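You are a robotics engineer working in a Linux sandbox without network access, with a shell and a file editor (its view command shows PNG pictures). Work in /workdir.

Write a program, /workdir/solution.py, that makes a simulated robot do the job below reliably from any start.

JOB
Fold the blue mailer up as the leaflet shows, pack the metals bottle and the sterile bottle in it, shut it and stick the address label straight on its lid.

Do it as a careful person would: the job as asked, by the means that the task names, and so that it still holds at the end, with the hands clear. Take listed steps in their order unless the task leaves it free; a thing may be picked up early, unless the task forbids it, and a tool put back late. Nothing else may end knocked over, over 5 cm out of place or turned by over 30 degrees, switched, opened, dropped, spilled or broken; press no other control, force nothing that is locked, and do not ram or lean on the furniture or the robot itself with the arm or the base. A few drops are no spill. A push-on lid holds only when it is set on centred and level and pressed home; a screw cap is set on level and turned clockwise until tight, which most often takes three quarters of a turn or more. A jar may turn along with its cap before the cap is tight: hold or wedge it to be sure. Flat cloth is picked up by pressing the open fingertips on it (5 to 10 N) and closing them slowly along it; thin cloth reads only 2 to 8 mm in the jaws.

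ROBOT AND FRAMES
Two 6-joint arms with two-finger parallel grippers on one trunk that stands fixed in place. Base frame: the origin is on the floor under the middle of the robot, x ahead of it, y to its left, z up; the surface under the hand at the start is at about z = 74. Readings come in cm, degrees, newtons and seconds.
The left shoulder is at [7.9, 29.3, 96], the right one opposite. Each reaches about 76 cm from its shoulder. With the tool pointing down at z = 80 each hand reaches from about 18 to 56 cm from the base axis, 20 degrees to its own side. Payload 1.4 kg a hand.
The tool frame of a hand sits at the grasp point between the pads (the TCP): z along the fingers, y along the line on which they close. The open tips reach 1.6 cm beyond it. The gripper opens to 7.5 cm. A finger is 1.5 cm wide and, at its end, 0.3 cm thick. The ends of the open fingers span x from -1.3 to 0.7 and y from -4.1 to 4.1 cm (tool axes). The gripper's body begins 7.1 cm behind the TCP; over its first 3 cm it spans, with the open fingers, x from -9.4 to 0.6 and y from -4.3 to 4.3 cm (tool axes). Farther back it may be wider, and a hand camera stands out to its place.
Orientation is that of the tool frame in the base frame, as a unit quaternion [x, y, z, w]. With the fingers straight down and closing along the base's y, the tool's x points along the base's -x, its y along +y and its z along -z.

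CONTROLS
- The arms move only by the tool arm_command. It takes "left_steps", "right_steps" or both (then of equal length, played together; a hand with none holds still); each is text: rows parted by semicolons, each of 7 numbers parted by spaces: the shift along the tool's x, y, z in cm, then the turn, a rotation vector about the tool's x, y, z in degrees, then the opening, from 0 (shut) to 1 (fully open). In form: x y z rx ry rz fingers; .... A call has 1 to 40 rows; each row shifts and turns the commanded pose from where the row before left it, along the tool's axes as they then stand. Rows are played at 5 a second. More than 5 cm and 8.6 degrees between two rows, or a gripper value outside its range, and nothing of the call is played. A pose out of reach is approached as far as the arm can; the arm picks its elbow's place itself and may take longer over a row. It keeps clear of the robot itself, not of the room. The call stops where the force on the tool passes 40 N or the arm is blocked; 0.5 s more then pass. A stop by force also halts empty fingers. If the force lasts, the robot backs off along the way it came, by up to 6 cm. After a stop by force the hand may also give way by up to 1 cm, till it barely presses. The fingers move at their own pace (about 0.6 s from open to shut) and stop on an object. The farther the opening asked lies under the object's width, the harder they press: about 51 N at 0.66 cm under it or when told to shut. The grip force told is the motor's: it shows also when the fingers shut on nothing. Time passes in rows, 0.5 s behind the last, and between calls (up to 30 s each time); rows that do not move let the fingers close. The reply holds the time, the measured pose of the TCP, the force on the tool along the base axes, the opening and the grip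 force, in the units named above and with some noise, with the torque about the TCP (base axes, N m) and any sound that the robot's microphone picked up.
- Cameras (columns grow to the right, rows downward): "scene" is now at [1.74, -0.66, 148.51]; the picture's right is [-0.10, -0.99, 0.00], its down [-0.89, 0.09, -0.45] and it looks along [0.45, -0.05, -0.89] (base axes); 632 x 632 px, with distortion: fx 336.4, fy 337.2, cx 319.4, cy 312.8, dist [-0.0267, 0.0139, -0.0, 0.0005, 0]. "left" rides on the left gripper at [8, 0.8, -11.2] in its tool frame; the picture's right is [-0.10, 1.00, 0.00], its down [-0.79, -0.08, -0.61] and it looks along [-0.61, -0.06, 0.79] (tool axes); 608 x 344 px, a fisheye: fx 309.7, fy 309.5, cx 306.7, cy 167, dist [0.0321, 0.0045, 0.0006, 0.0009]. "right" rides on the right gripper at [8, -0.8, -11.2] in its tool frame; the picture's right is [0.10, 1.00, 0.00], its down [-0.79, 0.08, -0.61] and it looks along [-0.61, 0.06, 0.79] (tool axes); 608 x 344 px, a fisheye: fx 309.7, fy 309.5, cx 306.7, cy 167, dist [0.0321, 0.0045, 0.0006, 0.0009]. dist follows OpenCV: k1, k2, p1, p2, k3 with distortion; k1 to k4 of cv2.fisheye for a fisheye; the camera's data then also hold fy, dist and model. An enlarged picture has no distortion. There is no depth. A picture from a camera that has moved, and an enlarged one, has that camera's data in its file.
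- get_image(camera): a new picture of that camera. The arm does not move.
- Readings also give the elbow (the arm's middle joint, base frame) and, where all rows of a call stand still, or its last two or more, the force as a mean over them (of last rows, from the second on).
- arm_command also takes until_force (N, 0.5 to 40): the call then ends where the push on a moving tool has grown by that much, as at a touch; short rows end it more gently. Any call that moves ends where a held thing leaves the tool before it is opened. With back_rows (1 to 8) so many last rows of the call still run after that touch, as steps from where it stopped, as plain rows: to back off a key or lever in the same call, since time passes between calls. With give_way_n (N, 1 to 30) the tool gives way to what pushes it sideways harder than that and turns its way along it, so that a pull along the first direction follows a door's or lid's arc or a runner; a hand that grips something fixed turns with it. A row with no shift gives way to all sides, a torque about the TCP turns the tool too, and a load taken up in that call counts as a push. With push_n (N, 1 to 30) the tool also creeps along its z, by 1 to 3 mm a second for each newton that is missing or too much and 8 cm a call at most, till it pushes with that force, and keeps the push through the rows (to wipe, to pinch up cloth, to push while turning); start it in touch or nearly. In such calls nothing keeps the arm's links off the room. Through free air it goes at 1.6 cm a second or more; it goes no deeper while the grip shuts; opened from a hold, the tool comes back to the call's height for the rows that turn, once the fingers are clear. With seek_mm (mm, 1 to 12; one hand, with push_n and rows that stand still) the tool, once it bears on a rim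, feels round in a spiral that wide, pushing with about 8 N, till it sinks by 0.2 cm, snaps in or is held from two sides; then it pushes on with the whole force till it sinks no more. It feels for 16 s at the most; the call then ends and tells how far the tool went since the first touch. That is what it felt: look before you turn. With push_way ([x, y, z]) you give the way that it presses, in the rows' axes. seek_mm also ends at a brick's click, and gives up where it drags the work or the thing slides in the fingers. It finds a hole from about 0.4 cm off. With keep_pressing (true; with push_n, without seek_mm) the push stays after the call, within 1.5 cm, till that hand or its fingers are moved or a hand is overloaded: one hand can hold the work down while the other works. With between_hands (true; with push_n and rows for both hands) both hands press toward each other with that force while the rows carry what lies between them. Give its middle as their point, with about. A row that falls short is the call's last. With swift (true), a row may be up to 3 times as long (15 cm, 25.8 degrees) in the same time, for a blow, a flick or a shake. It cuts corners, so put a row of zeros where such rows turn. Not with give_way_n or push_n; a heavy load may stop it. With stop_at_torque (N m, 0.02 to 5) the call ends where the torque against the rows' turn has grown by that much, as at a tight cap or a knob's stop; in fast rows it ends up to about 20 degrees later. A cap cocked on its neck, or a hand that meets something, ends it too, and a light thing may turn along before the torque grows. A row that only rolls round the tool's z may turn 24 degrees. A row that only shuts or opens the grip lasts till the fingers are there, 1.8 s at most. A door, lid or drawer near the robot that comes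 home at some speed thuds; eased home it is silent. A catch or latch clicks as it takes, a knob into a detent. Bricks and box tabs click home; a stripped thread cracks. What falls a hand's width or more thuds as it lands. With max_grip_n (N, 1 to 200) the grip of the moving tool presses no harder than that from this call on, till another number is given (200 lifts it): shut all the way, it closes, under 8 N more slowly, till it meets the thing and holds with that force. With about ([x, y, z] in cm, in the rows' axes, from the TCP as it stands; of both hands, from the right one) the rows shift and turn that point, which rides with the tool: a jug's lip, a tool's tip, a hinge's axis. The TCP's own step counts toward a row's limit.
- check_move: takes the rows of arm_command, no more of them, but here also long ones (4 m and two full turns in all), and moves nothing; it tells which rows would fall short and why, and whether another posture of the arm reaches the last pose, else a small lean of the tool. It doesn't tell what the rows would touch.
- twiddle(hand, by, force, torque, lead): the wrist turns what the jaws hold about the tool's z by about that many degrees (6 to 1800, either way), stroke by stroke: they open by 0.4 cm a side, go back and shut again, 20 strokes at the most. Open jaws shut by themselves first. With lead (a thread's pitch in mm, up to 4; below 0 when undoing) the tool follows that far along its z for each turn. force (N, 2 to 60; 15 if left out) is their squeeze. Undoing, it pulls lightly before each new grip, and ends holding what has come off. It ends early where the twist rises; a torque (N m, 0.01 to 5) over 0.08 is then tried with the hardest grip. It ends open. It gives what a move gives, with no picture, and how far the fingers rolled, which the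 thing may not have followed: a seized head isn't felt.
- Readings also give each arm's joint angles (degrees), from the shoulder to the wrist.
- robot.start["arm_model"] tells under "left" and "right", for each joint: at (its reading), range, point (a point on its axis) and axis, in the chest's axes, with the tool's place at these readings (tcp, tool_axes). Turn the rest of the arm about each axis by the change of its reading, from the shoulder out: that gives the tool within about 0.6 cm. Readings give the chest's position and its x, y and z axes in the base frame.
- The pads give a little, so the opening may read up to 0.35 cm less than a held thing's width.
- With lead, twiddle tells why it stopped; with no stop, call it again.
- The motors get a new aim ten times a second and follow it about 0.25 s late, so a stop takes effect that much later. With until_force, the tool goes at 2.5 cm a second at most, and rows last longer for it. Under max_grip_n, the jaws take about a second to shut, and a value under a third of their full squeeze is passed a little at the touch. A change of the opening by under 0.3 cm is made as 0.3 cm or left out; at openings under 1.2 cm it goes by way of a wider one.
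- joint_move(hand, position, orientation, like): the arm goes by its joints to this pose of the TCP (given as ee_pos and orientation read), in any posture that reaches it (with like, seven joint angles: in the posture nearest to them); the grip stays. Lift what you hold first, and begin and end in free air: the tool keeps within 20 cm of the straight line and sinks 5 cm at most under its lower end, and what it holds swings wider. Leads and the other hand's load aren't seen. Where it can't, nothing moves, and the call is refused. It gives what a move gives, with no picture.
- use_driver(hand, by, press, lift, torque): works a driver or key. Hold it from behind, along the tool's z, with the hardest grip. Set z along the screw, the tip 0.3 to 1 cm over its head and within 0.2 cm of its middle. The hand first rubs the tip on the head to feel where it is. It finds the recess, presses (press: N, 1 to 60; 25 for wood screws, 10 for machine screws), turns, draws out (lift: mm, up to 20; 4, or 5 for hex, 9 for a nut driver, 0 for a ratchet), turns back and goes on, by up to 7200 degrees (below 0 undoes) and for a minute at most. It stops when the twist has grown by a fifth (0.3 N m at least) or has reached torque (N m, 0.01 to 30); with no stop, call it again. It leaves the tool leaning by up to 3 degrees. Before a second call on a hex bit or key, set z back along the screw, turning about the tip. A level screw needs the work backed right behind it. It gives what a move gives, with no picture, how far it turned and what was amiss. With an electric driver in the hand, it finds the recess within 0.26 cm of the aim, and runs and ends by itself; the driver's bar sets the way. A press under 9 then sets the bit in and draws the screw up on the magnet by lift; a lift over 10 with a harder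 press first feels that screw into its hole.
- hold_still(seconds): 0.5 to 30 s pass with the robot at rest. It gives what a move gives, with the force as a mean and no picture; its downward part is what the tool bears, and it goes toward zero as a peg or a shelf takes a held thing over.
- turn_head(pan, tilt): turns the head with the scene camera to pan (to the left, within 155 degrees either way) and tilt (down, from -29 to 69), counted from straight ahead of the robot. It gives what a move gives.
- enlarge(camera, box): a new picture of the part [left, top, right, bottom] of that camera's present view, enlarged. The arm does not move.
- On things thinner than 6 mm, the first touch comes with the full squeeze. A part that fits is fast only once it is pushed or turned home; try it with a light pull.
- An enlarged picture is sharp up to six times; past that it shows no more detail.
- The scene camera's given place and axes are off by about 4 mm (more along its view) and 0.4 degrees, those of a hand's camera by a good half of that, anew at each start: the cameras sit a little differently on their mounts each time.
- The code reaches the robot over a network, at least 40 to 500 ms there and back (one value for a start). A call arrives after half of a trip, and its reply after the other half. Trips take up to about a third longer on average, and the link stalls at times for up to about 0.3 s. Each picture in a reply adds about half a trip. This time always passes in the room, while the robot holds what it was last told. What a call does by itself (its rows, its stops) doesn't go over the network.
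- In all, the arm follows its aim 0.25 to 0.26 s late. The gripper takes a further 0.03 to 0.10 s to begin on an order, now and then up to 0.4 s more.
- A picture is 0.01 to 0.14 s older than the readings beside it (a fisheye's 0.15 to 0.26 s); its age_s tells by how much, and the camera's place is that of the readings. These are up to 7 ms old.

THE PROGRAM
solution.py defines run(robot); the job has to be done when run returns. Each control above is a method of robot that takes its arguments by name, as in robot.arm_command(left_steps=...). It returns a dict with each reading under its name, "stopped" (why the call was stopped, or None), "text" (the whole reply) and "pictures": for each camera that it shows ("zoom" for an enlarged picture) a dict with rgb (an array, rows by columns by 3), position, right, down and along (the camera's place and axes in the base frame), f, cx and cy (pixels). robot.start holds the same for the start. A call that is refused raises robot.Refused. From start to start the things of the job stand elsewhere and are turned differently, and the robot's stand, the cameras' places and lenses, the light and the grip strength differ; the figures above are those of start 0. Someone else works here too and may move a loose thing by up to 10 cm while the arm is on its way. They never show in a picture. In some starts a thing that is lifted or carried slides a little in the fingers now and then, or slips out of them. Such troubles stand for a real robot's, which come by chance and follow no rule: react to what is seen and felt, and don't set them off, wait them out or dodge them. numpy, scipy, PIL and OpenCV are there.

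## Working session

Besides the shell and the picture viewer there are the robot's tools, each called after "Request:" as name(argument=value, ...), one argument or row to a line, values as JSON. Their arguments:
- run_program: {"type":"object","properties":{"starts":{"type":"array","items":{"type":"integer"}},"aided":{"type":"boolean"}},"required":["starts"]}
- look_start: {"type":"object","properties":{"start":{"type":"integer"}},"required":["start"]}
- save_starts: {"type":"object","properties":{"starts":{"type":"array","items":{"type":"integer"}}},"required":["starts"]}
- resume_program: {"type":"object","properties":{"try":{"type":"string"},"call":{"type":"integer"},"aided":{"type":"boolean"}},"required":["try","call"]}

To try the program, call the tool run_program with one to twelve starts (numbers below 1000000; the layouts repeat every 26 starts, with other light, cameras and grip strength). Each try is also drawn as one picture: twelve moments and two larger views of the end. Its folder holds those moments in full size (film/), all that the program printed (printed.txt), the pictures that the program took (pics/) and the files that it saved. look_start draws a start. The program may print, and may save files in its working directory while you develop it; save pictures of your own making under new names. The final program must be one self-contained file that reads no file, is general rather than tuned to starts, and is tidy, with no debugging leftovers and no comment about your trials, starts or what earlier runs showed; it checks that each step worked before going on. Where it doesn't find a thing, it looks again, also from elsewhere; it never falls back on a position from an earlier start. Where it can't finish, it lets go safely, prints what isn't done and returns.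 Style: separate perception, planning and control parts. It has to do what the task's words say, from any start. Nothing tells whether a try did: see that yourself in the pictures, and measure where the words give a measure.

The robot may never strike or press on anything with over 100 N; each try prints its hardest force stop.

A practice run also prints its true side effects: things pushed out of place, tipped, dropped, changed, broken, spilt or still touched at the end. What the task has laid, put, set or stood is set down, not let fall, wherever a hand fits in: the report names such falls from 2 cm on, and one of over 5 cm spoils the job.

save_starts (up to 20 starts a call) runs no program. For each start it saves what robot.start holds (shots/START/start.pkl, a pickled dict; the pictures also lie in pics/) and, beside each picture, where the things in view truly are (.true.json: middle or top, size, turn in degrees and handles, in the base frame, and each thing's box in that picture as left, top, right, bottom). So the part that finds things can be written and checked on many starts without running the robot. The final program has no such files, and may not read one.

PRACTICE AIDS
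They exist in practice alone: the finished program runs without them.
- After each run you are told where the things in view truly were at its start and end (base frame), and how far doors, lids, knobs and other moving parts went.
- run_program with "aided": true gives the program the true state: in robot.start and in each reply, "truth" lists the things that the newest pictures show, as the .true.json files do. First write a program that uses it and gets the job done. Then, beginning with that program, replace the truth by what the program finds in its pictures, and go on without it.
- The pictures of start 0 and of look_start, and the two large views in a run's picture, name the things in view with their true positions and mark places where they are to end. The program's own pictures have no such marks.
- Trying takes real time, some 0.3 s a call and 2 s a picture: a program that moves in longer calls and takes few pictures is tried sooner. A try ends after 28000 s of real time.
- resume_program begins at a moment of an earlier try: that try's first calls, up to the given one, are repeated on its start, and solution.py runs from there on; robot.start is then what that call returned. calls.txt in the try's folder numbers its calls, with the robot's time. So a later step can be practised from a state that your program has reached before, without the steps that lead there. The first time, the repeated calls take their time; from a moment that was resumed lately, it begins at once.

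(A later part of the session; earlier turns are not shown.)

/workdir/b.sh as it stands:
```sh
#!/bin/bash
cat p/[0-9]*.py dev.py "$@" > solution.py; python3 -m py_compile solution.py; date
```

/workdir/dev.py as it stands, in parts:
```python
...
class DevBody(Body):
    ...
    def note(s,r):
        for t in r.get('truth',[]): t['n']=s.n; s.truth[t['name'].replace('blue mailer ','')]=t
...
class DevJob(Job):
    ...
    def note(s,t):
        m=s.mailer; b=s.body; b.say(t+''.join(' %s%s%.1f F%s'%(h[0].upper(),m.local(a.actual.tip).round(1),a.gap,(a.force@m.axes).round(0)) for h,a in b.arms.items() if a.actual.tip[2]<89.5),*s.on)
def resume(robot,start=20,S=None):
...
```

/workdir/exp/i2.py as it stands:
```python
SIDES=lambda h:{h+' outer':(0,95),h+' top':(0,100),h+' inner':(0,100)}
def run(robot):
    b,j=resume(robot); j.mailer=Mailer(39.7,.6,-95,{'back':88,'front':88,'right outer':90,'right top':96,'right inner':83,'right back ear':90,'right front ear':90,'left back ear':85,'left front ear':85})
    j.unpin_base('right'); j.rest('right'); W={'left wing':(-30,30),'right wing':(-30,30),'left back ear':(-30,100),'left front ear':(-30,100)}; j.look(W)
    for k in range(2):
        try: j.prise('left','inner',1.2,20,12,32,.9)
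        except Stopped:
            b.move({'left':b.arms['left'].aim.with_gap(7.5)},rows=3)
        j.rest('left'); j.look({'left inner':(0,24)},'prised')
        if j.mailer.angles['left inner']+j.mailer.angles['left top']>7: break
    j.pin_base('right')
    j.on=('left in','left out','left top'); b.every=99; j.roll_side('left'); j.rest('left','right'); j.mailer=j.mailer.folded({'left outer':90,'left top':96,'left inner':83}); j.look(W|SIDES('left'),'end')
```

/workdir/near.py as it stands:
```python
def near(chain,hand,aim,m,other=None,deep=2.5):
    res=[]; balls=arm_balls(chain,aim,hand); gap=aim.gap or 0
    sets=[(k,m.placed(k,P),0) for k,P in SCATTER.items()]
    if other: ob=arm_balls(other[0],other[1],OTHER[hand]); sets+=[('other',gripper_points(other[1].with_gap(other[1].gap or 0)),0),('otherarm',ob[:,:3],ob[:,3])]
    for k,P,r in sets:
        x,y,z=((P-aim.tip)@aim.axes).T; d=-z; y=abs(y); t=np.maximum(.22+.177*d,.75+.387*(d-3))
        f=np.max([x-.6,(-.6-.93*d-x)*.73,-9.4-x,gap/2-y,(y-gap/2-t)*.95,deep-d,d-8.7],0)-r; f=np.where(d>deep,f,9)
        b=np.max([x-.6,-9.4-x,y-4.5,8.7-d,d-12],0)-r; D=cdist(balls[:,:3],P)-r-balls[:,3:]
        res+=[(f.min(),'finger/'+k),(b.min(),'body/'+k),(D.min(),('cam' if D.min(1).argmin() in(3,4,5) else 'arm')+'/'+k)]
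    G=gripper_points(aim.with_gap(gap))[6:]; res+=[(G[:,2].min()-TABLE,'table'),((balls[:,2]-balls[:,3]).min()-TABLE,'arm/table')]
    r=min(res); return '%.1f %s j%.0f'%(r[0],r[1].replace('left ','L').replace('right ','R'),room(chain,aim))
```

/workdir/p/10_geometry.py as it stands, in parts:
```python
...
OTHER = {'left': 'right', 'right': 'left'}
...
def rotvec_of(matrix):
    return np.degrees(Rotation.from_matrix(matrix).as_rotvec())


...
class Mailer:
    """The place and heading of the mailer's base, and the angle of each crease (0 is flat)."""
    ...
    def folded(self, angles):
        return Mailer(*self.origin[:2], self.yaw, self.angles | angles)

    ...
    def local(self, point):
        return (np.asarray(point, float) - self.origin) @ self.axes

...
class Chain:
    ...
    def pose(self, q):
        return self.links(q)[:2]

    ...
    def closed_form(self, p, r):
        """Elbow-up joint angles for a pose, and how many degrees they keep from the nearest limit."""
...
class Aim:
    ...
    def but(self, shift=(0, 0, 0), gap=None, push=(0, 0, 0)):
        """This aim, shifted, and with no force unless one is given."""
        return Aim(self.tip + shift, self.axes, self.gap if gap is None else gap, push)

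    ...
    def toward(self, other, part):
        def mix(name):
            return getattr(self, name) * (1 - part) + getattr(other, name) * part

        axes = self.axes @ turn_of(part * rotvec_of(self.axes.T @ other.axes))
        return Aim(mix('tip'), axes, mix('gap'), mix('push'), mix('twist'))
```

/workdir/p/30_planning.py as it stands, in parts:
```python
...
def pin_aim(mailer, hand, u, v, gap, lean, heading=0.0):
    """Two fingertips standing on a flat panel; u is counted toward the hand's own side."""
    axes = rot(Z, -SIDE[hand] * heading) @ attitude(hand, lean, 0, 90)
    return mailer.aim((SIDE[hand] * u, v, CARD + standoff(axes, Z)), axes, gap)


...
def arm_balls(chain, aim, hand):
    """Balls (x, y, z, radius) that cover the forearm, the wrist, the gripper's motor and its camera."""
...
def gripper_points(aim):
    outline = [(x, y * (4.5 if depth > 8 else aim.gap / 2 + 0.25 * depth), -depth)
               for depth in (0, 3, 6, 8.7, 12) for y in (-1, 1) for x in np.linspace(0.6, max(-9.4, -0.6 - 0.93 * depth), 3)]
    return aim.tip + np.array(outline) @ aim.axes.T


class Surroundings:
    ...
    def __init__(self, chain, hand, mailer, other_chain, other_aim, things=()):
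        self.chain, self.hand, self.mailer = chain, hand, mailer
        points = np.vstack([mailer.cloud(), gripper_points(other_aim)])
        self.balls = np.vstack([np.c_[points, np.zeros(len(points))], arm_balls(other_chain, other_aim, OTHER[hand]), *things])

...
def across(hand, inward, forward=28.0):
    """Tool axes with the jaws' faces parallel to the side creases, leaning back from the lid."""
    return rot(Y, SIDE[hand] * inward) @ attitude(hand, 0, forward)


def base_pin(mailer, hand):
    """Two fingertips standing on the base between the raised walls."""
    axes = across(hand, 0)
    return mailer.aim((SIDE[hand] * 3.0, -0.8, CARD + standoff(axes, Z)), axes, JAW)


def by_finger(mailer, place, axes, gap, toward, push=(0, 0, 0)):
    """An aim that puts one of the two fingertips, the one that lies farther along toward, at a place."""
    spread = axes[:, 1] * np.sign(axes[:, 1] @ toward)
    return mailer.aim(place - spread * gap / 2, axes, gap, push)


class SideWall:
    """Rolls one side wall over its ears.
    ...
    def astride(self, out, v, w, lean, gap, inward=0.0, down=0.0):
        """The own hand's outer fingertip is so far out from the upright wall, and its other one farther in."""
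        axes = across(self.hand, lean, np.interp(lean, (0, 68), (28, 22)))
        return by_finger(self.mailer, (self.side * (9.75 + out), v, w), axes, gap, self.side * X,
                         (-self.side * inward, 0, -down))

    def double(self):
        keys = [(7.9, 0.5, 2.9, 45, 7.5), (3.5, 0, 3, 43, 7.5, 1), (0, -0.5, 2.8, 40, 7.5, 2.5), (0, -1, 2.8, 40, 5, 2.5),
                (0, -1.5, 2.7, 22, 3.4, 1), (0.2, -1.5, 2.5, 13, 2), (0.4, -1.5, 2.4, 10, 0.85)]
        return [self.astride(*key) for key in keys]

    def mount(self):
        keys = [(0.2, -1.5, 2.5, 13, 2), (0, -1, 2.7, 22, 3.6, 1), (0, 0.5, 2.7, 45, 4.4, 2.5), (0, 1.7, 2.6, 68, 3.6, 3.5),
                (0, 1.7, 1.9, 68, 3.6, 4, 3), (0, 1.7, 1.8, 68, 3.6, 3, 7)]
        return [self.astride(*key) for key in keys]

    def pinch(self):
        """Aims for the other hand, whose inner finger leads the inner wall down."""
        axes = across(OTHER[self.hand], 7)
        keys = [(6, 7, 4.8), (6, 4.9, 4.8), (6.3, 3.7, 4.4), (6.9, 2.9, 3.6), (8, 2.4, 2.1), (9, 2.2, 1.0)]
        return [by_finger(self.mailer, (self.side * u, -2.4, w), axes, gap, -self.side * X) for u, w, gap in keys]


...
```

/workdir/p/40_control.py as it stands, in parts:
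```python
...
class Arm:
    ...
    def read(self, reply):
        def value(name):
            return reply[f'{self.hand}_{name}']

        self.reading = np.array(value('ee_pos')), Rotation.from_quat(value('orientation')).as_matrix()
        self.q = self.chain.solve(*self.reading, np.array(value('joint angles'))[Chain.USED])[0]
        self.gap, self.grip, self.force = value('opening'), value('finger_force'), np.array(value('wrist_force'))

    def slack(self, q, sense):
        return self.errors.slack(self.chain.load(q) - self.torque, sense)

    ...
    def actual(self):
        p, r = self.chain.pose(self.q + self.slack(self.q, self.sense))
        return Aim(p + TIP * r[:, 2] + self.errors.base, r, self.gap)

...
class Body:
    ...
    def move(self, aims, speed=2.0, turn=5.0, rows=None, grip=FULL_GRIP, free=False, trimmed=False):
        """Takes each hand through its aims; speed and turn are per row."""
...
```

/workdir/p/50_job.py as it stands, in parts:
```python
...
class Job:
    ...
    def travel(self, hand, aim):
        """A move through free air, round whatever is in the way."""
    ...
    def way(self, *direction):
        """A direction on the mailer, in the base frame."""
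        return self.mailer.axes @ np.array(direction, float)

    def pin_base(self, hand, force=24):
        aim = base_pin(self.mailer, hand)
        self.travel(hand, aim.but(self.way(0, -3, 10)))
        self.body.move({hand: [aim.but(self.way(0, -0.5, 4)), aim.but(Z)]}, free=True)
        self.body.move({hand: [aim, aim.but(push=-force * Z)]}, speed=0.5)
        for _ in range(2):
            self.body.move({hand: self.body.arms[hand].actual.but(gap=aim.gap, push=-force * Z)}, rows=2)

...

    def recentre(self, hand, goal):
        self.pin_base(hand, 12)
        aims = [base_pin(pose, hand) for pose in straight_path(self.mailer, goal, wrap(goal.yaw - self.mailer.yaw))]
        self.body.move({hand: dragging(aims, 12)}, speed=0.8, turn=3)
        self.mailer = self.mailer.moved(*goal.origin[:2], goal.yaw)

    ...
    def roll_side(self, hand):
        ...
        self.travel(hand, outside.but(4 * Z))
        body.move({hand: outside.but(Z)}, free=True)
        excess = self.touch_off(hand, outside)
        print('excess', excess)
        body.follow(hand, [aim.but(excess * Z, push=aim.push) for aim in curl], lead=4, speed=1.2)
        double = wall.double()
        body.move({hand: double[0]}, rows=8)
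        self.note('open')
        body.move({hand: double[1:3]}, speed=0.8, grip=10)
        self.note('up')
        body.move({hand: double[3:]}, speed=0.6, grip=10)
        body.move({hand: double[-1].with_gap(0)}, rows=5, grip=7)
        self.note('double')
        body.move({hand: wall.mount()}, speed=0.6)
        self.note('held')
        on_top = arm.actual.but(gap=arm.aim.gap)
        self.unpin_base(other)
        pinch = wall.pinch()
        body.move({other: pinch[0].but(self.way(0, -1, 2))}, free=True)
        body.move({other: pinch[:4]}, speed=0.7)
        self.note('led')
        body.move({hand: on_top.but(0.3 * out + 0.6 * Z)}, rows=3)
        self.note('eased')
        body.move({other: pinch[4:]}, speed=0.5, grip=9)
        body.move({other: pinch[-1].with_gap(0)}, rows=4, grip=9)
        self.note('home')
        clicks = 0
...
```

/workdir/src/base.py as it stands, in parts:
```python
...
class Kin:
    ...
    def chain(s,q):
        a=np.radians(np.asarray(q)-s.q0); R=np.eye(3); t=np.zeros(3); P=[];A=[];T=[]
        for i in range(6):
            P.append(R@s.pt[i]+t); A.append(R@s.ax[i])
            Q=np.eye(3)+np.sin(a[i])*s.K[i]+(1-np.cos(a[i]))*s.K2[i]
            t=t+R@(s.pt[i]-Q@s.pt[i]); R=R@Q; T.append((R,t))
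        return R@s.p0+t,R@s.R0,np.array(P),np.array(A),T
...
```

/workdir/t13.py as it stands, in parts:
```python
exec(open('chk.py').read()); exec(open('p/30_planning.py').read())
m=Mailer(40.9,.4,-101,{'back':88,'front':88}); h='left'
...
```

Request:
resume_program(
  try="062_start20",
  call=383,
  aided=true,
)

```text
start 20: the program ran to its end; ended at 854 s after 52 calls; force stops 0; side effects: none; picture: runs/068_start20/film.png
truly, at the start (base frame, cm): blue mailer middle [37.1, 5.7, 74.1], turned -92.0 degrees; metals bottle middle [34.9, 36.2, 75.7], turned 122.0 degrees; blue mailer inside top [37.5, 5.6, 74.2], turned -92.0 degrees; sterile bottle middle [55.1, 32.0, 75.7], turned -4.0 degrees; address label middle [40.3, -43.4, 81.5], turned -75.0 degrees; blue mailer left inner wall middle [37.8, 23.2, 74.1], turned to 0.0 degrees (shut 90.0, open 0.0); blue mailer left wall top middle [37.7, 20.5, 74.1], turned to 0.0 degrees (shut 90.0, open 0.0); blue mailer right front ear middle [29.1, -5.7, 74.1], turned to -0.0 degrees (shut 90.0, open 0.0); blue mailer left front ear middle [29.9, 17.6, 74.1], turned to -0.0 degrees (shut 90.0, open 0.0); blue mailer left outer wall middle [37.6, 17.8, 74.1], turned to 0.0 degrees (shut 90.0, open 0.0); blue mailer right outer wall middle [36.7, -6.4, 74.1], turned to 0.0 degrees (shut 90.0, open 0.0); blue mailer right wall top middle [36.6, -9.2, 74.1], turned to 0.0 degrees (shut 90.0, open 0.0); blue mailer right inner wall middle [36.5, -11.8, 74.1], turned to 0.0 degrees (shut 90.0, open 0.0); blue mailer left back ear middle [45.2, 17.0, 74.1], turned to 0.0 degrees (shut 90.0, open 0.0); blue mailer front wall middle [29.4, 5.9, 74.1], turned to 0.0 degrees (shut 90.0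, open 0.0); blue mailer right back ear middle [44.3, -6.2, 74.1], turned to 0.0 degrees (shut 90.0, open 0.0)
truly, at the end (base frame, cm): blue mailer middle [33.1, -4.3, 74.1], turned -124.0 degrees; metals bottle middle [34.9, 36.2, 75.7], turned 122.0 degrees; blue mailer inside top [33.4, -4.5, 74.2], turned -124.0 degrees; sterile bottle middle [55.1, 32.0, 75.7], turned -4.0 degrees; address label middle [40.3, -43.4, 81.5], turned -75.0 degrees; blue mailer right lid wing middle [31.6, -16.0, 84.5], turned to 13.6 degrees (shut 90.0, open 0.0); blue mailer tuck flap middle [38.1, -7.7, 91.7], turned to -0.2 degrees (shut 90.0, open 0.0); blue mailer right wall top middle [27.8, -12.1, 79.1], turned to 95.8 degrees (shut 90.0, open 0.0); blue mailer right back ear middle [30.4, -13.8, 76.5], turned to 89.4 degrees (shut 90.0, open 0.0); blue mailer lid middle [37.8, -7.5, 84.3], turned to -0.5 degrees (shut 90.0, open 0.0); blue mailer right outer wall middle [27.7, -12.3, 76.6], turned to 89.5 degrees (shut 90.0, open 0.0); blue mailer right inner wall middle [28.0, -11.8, 76.6], turned to 83.3 degrees (shut 90.0, open 0.0); label feeder middle [44.4, -42.3, 77.7], turned -75.0 degrees; blue mailer right front ear middle [25.3, -10.3, 76.5], turned to 89.4 degrees (shut 90.0, open 0.0); blue mailer left inner wall middle [41.4, 8.0, 79.4], turned to 3.1 degrees (shut 90.0, open 0.0); blue mailer back wall middle [37.6, -7.3, 76.6], turned to 88.0 degrees (shut 90.0, open 0.0)
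truly, parts that move: blue mailer left inner wall turns from 90 (shut) to 0 (open) degrees: 0 at the start, -9.2 to 30.5 on the way, 3.1 at the end; blue mailer left wall top turns from 90 (shut) to 0 (open) degrees: 0 at the start, -3.9 to 75.2 on the way, 38.7 at the end; blue mailer right front ear turns from 90 (shut) to 0 (open) degrees: -0 at the start, -0 to 89.4 on the way, 89.4 at the end; blue mailer left front ear turns from 90 (shut) to 0 (open) degrees: -0 at the start, -0 to 105.1 on the way, 83.1 at the end; blue mailer left outer wall turns from 90 (shut) to 0 (open) degrees: 0 at the start, -0.2 to 90.6 on the way, 29.5 at the end; blue mailer right outer wall turns from 90 (shut) to 0 (open) degrees: 0 at the start, 0 to 89.5 on the way, 89.5 at the end; blue mailer right wall top turns from 90 (shut) to 0 (open) degrees: 0 at the start, 0 to 96 on the way, 95.8 at the end; blue mailer right inner wall turns from 90 (shut) to 0 (open) degrees: 0 at the start, 0 to 83.3 on the way, 83.3 at the end
#7 (39.5 0.7 -95)d[-0.2  0.1]-0 ov0.96 LFE=84 LBE=82(87) LW=-12 RW=14
prised#17 (39.5 0.2 -95)d[-0.2  0. ]-0 ov0.96 front=88?(83) LBE=82?(87) LI=12
excess 0.03097712224113991
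open L[-15.    0.4   5.7]7.5 F[ 0. -4.  2.] R[ 2.7 -0.4  1.5]7.5 F[-1. -0. 23.] #31 [39.8, 0.2, 74.1] -95.0 0 LI=20 LO=65 LT=6
up L[-7.  -0.   5.5]7.5 F[-4. -1. -2.] R[ 2.7 -0.4  1.5]7.5 F[ 0. -0. 22.] #32 [39.8, 0.2, 74.1] -95.0 0 LI=11 LO=90 LT=5
double L[-8.5  1.2  6.4]2.5 F[-5.  2. -6.] R[ 2.8 -0.3  1.4]7.5 F[ 1. -2. 22.] #34 [39.9, -0.1, 74.1] -96.0 0 LI=-9 LO=91 LT=-4
held L[-4.7  3.6 11.9]4.2 F[-1. -2.  3.] R[ 3.  -0.2  1.5]7.5 F[ 0. -1. 22.] #35 [40.1, -0.3, 74.1] -97.0 0 LI=14 LO=91? LT=34
led L[-5.6  4.5 10.4]4.2 F[-4.  2. -4.] R[-10.2  -1.7   6.1]3.6 F[ 7. -7. 10.] #38 [40.5, 1.0, 74.1] -102.0 0 LI=20 LO=58 LT=73
eased L[-5.9  4.6 10.2]3.5 F[-2.  1. -6.] R[-10.3  -1.6   5.9]3.6 F[ 7. -6.  7.] #39 [40.6, 1.0, 74.1] -102.0 0 LI=17 LO=60 LT=70
home L[-6.1  4.9 10. ]3.5 F[-2.  3. -9.] R[-11.7  -1.9   5.2]0.2 F[-0. -5. 11.] #41 [35.1, -1.8, 74.2] -126.0 1 LI=14 LO=21 LT=64
pressed 12 L[-6.   5.2 10.7]3.5 F[-1.  3. -8.] R[-11.7  -1.9   5.2]0.2 F[-0. -3. 11.] #42 [35.1, -1.8, 74.1] -126.0 1 LI=14 LO=21 LT=64
pressed 20 L[-6.   5.4 11.2]3.5 F[-3.  4. -8.] R[-11.7  -1.9   5.2]0.2 F[ 1. -3. 10.] #43 [35.1, -1.8, 74.1] -126.0 1 LI=14 LO=21 LT=64
pressed 26 L[-6.   5.5 11.5]3.5 F[-2.  3. -8.] R[-11.7  -1.9   5.2]0.2 F[ 0. -4. 11.] #44 [35.1, -1.8, 74.1] -126.0 0 LI=14 LO=20 LT=64
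pressed 31 L[-6.   5.6 11.8]3.5 F[-1.  3. -9.] R[-11.7  -1.9   5.2]0.2 F[-0. -5. 10.] #45 [35.1, -1.8, 74.1] -126.0 0 LI=14 LO=20 LT=64
RESET 49 left [ 3.  -0.9  1.8 -1.2  2.8  1.7]
end#52 (32.8 -4.3 -124)d[-0.3  0. ]-0 ov0.96 front=88?(84) LFE=83? LBE=82? LO=30? LT=39(47) LI=3(-5) LW=-12? RW=14
```

```bash
cd /workdir; python3 - <<'E'
s=open('p/30_planning.py').read()
a=s.index("        keys = [(7.9, 0.5"); b=s.index("        return [self.astride(*key)")
s=s[:a]+'''        keys = [(7.85, 0.5, 2.8, 46, 7.5), (4.05, 0, 2.9, 50, 7.5, 1), (1.15, -0.5, 3.1, 52, 6, 1.5), (0, -1, 2.9, 47, 5.1, 2.5),
                (0, -1, 2.8, 34, 4.4, 2.5), (0, -1.5, 2.7, 22, 3.4, 1), (0.2, -1.5, 2.5, 13, 2), (0.4, -1.5, 2.4, 10, 0.85)]
'''+s[b:]
a=s.index("def base_pin("); b=s.index("def by_finger(")
s=s[:a]+'''def base_pin(mailer, hand):
    """Two fingertips standing on the base between the raised walls."""
    return pin_aim(mailer, hand, 3.3, -0.9, 5.6, 35, -14)


'''+s[b:]
s=s.replace("arm_balls(other_chain, other_aim, OTHER[hand]), *things])","arm_balls(other_chain, other_aim, OTHER[hand]) + (0, 0, 0, 2),\n                                *things])")
open('p/30_planning.py','w').write(s)
s=open('p/50_job.py').read()
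a=s.index("    def pin_base("); b=s.index("    def recentre(")
s=s[:a]+'''    def press_down(self, hand, aim, force):
        """Stands the fingertips on the card at an aim and keeps pressing."""
        body = self.body
        self.travel(hand, aim.but(7 * Z))
        body.move({hand: aim.but(Z)}, free=True)
        body.move({hand: [aim, aim.but(push=-force * Z)]}, speed=0.5)
        for _ in range(2):
            body.move({hand: body.arms[hand].actual.but(gap=aim.gap, push=-force * Z)}, rows=2)

    def pin_base(self, hand, force=24):
        self.press_down(hand, base_pin(self.mailer, hand), force)

    def unpin_base(self, hand):
        aim = self.body.arms[hand].aim
        self.body.move({hand: [aim.but(), aim.but(7 * Z)]})

'''+s[b:]
s=s.replace("body.move({other: pinch[0].but(self.way(0, -1, 2))}, free=True)","self.travel(other, pinch[0].but(self.way(0, -1, 2)))")
s=s.replace("double[1:3]}, speed=0.8","double[1:4]}, speed=0.7").replace("double[3:]}","double[4:]}")
s=s.replace("        self.note('held')\n","        self.note('held')\n        self.mailer = self.mailer.folded({hand + ' outer': 90, hand + ' top': 70, hand + ' inner': 65})\n")
open('p/50_job.py','w').write(s)
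E
cat > t14.py <<'E'
exec(open('off.py').read()); exec(open('near.py').read())
m=Mailer(39.7,.6,-90,{'back':88,'front':88,'right outer':90,'right top':90,'right inner':90,'right back ear':90,'right front ear':90,'left back ear':85,'left front ear':85,'right wing':13})
W=SideWall(m,'left')
for k in [(3.3,-.9,5.6,35,-14),(3.3,-.9,5.6,35,14),(3.3,-.5,5.6,35,0),(3.3,-.3,5.4,38,8),(3.3,0,5,38,15)]:
    a=pin_aim(m,'right',*k); print(k,m.local(a.tip-16*a.axes[:,2]),[near(CH['right'],'right',a.but(z*Z),m) for z in (0,3,7)],near(CH['right'],'right',a,Mailer(0,0,0),(CH['left'],W.double()[-1]),9))
print(near(CH['right'],'right',W.pinch()[-1],Mailer(0,0,0),(CH['left'],W.mount()[-1]),9))
E
python3 t14.py; sed -i "s/j.unpin_base('right'); j.rest/b.chk=True; b.move({'right':b.arms['right'].aim.but(j.way(0,-3,10))}); j.rest/" exp/i2.py
```

```text
(3.3, -0.9, 5.6, 35, -14) [12.2  1.3 13.6] ['-2.6 arm/tuck j48', '-2.2 arm/tuck j48', '-0.0 finger/lid j48'] 2.6 table j48
(3.3, -0.9, 5.6, 35, 14) [12.2 -3.1 13.6] ['-0.4 finger/front j58', '0.6 finger/tuck j59', '0.7 finger/tuck j62'] 2.6 table j58
(3.3, -0.5, 5.6, 35, 0) [12.5 -0.5 13.6] ['-1.3 arm/tuck j59', '-0.7 arm/tuck j59', '0.4 finger/lid j59'] 2.6 table j59
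(3.3, -0.3, 5.4, 38, 8) [13.1 -1.7 13.1] ['-0.4 arm/tuck j60', '0.3 arm/tuck j60', '0.5 finger/tuck j60'] 2.5 table j60
(3.3, 0, 5, 38, 15) [12.8 -2.5 13.1] ['0.1 finger/lid j57', '0.2 finger/tuck j58', '0.3 finger/tuck j61'] 2.5 table j57
2.1 body/other j64
```

```bash
cd /workdir; cat near.py >> dev.py; cat >> dev.py <<'E'
def check(b,**ways):
    args={}
    for h,way in ways.items():
        p,R=b.arms[h].sent; rows=[]
        for aim in way:
            c=aim.tcp-b.arms[h].errors.base; a=b.arms[h]; q=a.chain.closed_form(c,aim.axes)[0]; c,A=a.chain.pose(q-a.slack(q,0))
            rows.append(' '.join('%.3f'%x for x in [*(R.T@(c-p)),*rotvec_of(R.T@A),(aim.gap or 0)/7.5])); p,R=c,A
        args[h+'_steps']=';'.join(rows)
    t=b.robot.check_move(**args)['text']
    return re.sub(r'\s+',' ',t)[:130] if 'fall short' in t else 'ok'
def gap2(b,L,R):
    A=arm_balls(b.arms['left'].chain,L,'left'); B=arm_balls(b.arms['right'].chain,R,'right'); A=np.vstack([A,np.c_[gripper_points(L),np.zeros(30)]]); B=np.vstack([B,np.c_[gripper_points(R),np.zeros(30)]])
    D=cdist(A[:,:3],B[:,:3])-A[:,3:]-B[:,3]; return '%.1f%s g%.1f'%(D[:19,:19].min(),tuple(map(int,np.unravel_index(D[:19,:19].argmin(),(19,19)))),D.min())
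E
cat > exp/k1.py <<'E'
def run(robot):
    b,j=resume(robot); m=Mailer(39.7,.6,-90); W=SideWall(m,'left'); j.mailer=m
    def T(tag,L,R):
        a=b.arms; print(tag,gap2(b,L,R),check(b,left=[a['left'].aim.toward(L,.5),L.but(-m.axes@X*8),L],right=[R.but(m.axes@X*5+5*Z),R,R]))
    for u,lean in [(3,10),(3,16),(3,22),(4.6,10),(4.6,16),(6,10),(9.3,10),(9.3,0)]:
        T('pin %.1f lean %d'%(u,lean),W.astride(.4,-1.5,2.4,lean,.85),m.aim((u,-.8,.5),across('right',0),5.5))
    for lean in (0,7,14,20):
        T('H pinch %d'%lean,W.mount()[-1],by_finger(m,(-9,-2.4,2.2),across('right',lean),1,X))
E
./b.sh exp/k1.py
```

```text
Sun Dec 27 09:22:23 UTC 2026
```

Request:
resume_program(
  try="062_start20",
  call=383,
  aided=true,
)

```text
start 20: the program ran to its end; ended at 747 s after 16 calls; force stops 0; side effects: kit mailer is still touched; picture: runs/069_start20/film.png
truly, at the start (base frame, cm): blue mailer middle [37.1, 5.7, 74.1], turned -92.0 degrees; metals bottle middle [34.9, 36.2, 75.7], turned 122.0 degrees; blue mailer inside top [37.5, 5.6, 74.2], turned -92.0 degrees; sterile bottle middle [55.1, 32.0, 75.7], turned -4.0 degrees; address label middle [40.3, -43.4, 81.5], turned -75.0 degrees; blue mailer left inner wall middle [37.8, 23.2, 74.1], turned to 0.0 degrees (shut 90.0, open 0.0); blue mailer left wall top middle [37.7, 20.5, 74.1], turned to 0.0 degrees (shut 90.0, open 0.0); blue mailer right front ear middle [29.1, -5.7, 74.1], turned to -0.0 degrees (shut 90.0, open 0.0); blue mailer left front ear middle [29.9, 17.6, 74.1], turned to -0.0 degrees (shut 90.0, open 0.0); blue mailer left outer wall middle [37.6, 17.8, 74.1], turned to 0.0 degrees (shut 90.0, open 0.0); blue mailer right outer wall middle [36.7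, -6.4, 74.1], turned to 0.0 degrees (shut 90.0, open 0.0); blue mailer right wall top middle [36.6, -9.2, 74.1], turned to 0.0 degrees (shut 90.0, open 0.0); blue mailer right inner wall middle [36.5, -11.8, 74.1], turned to 0.0 degrees (shut 90.0, open 0.0); blue mailer left back ear middle [45.2, 17.0, 74.1], turned to 0.0 degrees (shut 90.0, open 0.0); blue mailer front wall middle [29.4, 5.9, 74.1], turned to 0.0 degrees (shut 90.0, open 0.0); blue mailer right back ear middle [44.3, -6.2, 74.1], turned to 0.0 degrees (shut 90.0, open 0.0)
truly, at the end (base frame, cm): blue mailer middle [39.7, 0.6, 74.1], turned -95.0 degrees; metals bottle middle [34.9, 36.2, 75.7], turned 122.0 degrees; sterile bottle middle [55.1, 32.0, 75.7], turned -4.0 degrees; blue mailer front wall middle [34.3, 1.0, 76.6], turned to 87.3 degrees (shut 90.0, open 0.0); blue mailer right front ear middle [35.8, -8.5, 76.5], turned to 89.4 degrees (shut 90.0, open 0.0); blue mailer right inner wall middle [38.9, -8.5, 76.6], turned to 83.2 degrees (shut 90.0, open 0.0); blue mailer right outer wall middle [38.9, -9.0, 76.6], turned to 89.5 degrees (shut 90.0, open 0.0); blue mailer right wall top middle [38.9, -8.7, 79.1], turned to 96.0 degrees (shut 90.0, open 0.0); blue mailer right back ear middle [42.0, -9.0, 76.5], turned to 89.4 degrees (shut 90.0, open 0.0); blue mailer back wall middle [45.1, 0.2, 76.6], turned to 87.7 degrees (shut 90.0, open 0.0); blue mailer left inner wall middle [41.1, 18.1, 74.1], turned to 0.8 degrees (shut 90.0, open 0.0); blue mailer lid middle [45.4, 0.1, 84.3], turned to -0.1 degrees (shut 90.0, open 0.0); blue mailer left lid wing middle [46.6, 10.6, 84.5], turned to -11.9 degrees (shut 90.0, open 0.0); blue mailer left wall top middle [40.9, 15.4,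 74.1], turned to -0.4 degrees (shut 90.0, open 0.0); blue mailer left front ear middle [37.3, 10.4, 76.5], turned to 83.7 degrees (shut 90.0, open 0.0); blue mailer right lid wing middle [44.1, -10.3, 84.5], turned to 13.5 degrees (shut 90.0, open 0.0)
truly, parts that move: blue mailer left inner wall turns from 90 (shut) to 0 (open) degrees: 0 at the start, 0 to 0.8 on the way, 0.8 at the end; blue mailer left wall top turns from 90 (shut) to 0 (open) degrees: 0 at the start, -0.4 to 0 on the way, -0.4 at the end; blue mailer right front ear turns from 90 (shut) to 0 (open) degrees: -0 at the start, -0 to 89.4 on the way, 89.4 at the end; blue mailer left front ear turns from 90 (shut) to 0 (open) degrees: -0 at the start, -0 to 83.7 on the way, 83.7 at the end; blue mailer left outer wall turns from 90 (shut) to 0 (open) degrees: 0 at the start, 0 to 0 on the way, 0 at the end; blue mailer right outer wall turns from 90 (shut) to 0 (open) degrees: 0 at the start, 0 to 89.5 on the way, 89.5 at the end; blue mailer right wall top turns from 90 (shut) to 0 (open) degrees: 0 at the start, 0 to 96 on the way, 96 at the end; blue mailer right inner wall turns from 90 (shut) to 0 (open) degrees: 0 at the start, 0 to 83.2 on the way, 83.2 at the end
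pin 3.0 lean 10 3.1(7, 7) g3.1 ok
pin 3.0 lean 16 5.0(7, 7) g5.0 ok
pin 3.0 lean 22 6.9(7, 7) g6.9 ok
pin 4.6 lean 10 4.8(7, 7) g4.8 ok
pin 4.6 lean 16 6.7(7, 7) g6.7 ok
pin 6.0 lean 10 6.2(7, 7) g6.2 ok
pin 9.3 lean 10 9.8(7, 7) g9.8 ok
pin 9.3 lean 0 6.4(7, 7) g6.4 ok
H pinch 0 6.5(11, 7) g0.9 ok
H pinch 7 7.4(3, 3) g0.9 ok
H pinch 14 8.1(3, 3) g1.2 ok
H pinch 20 8.7(3, 3) g1.5 ok
```

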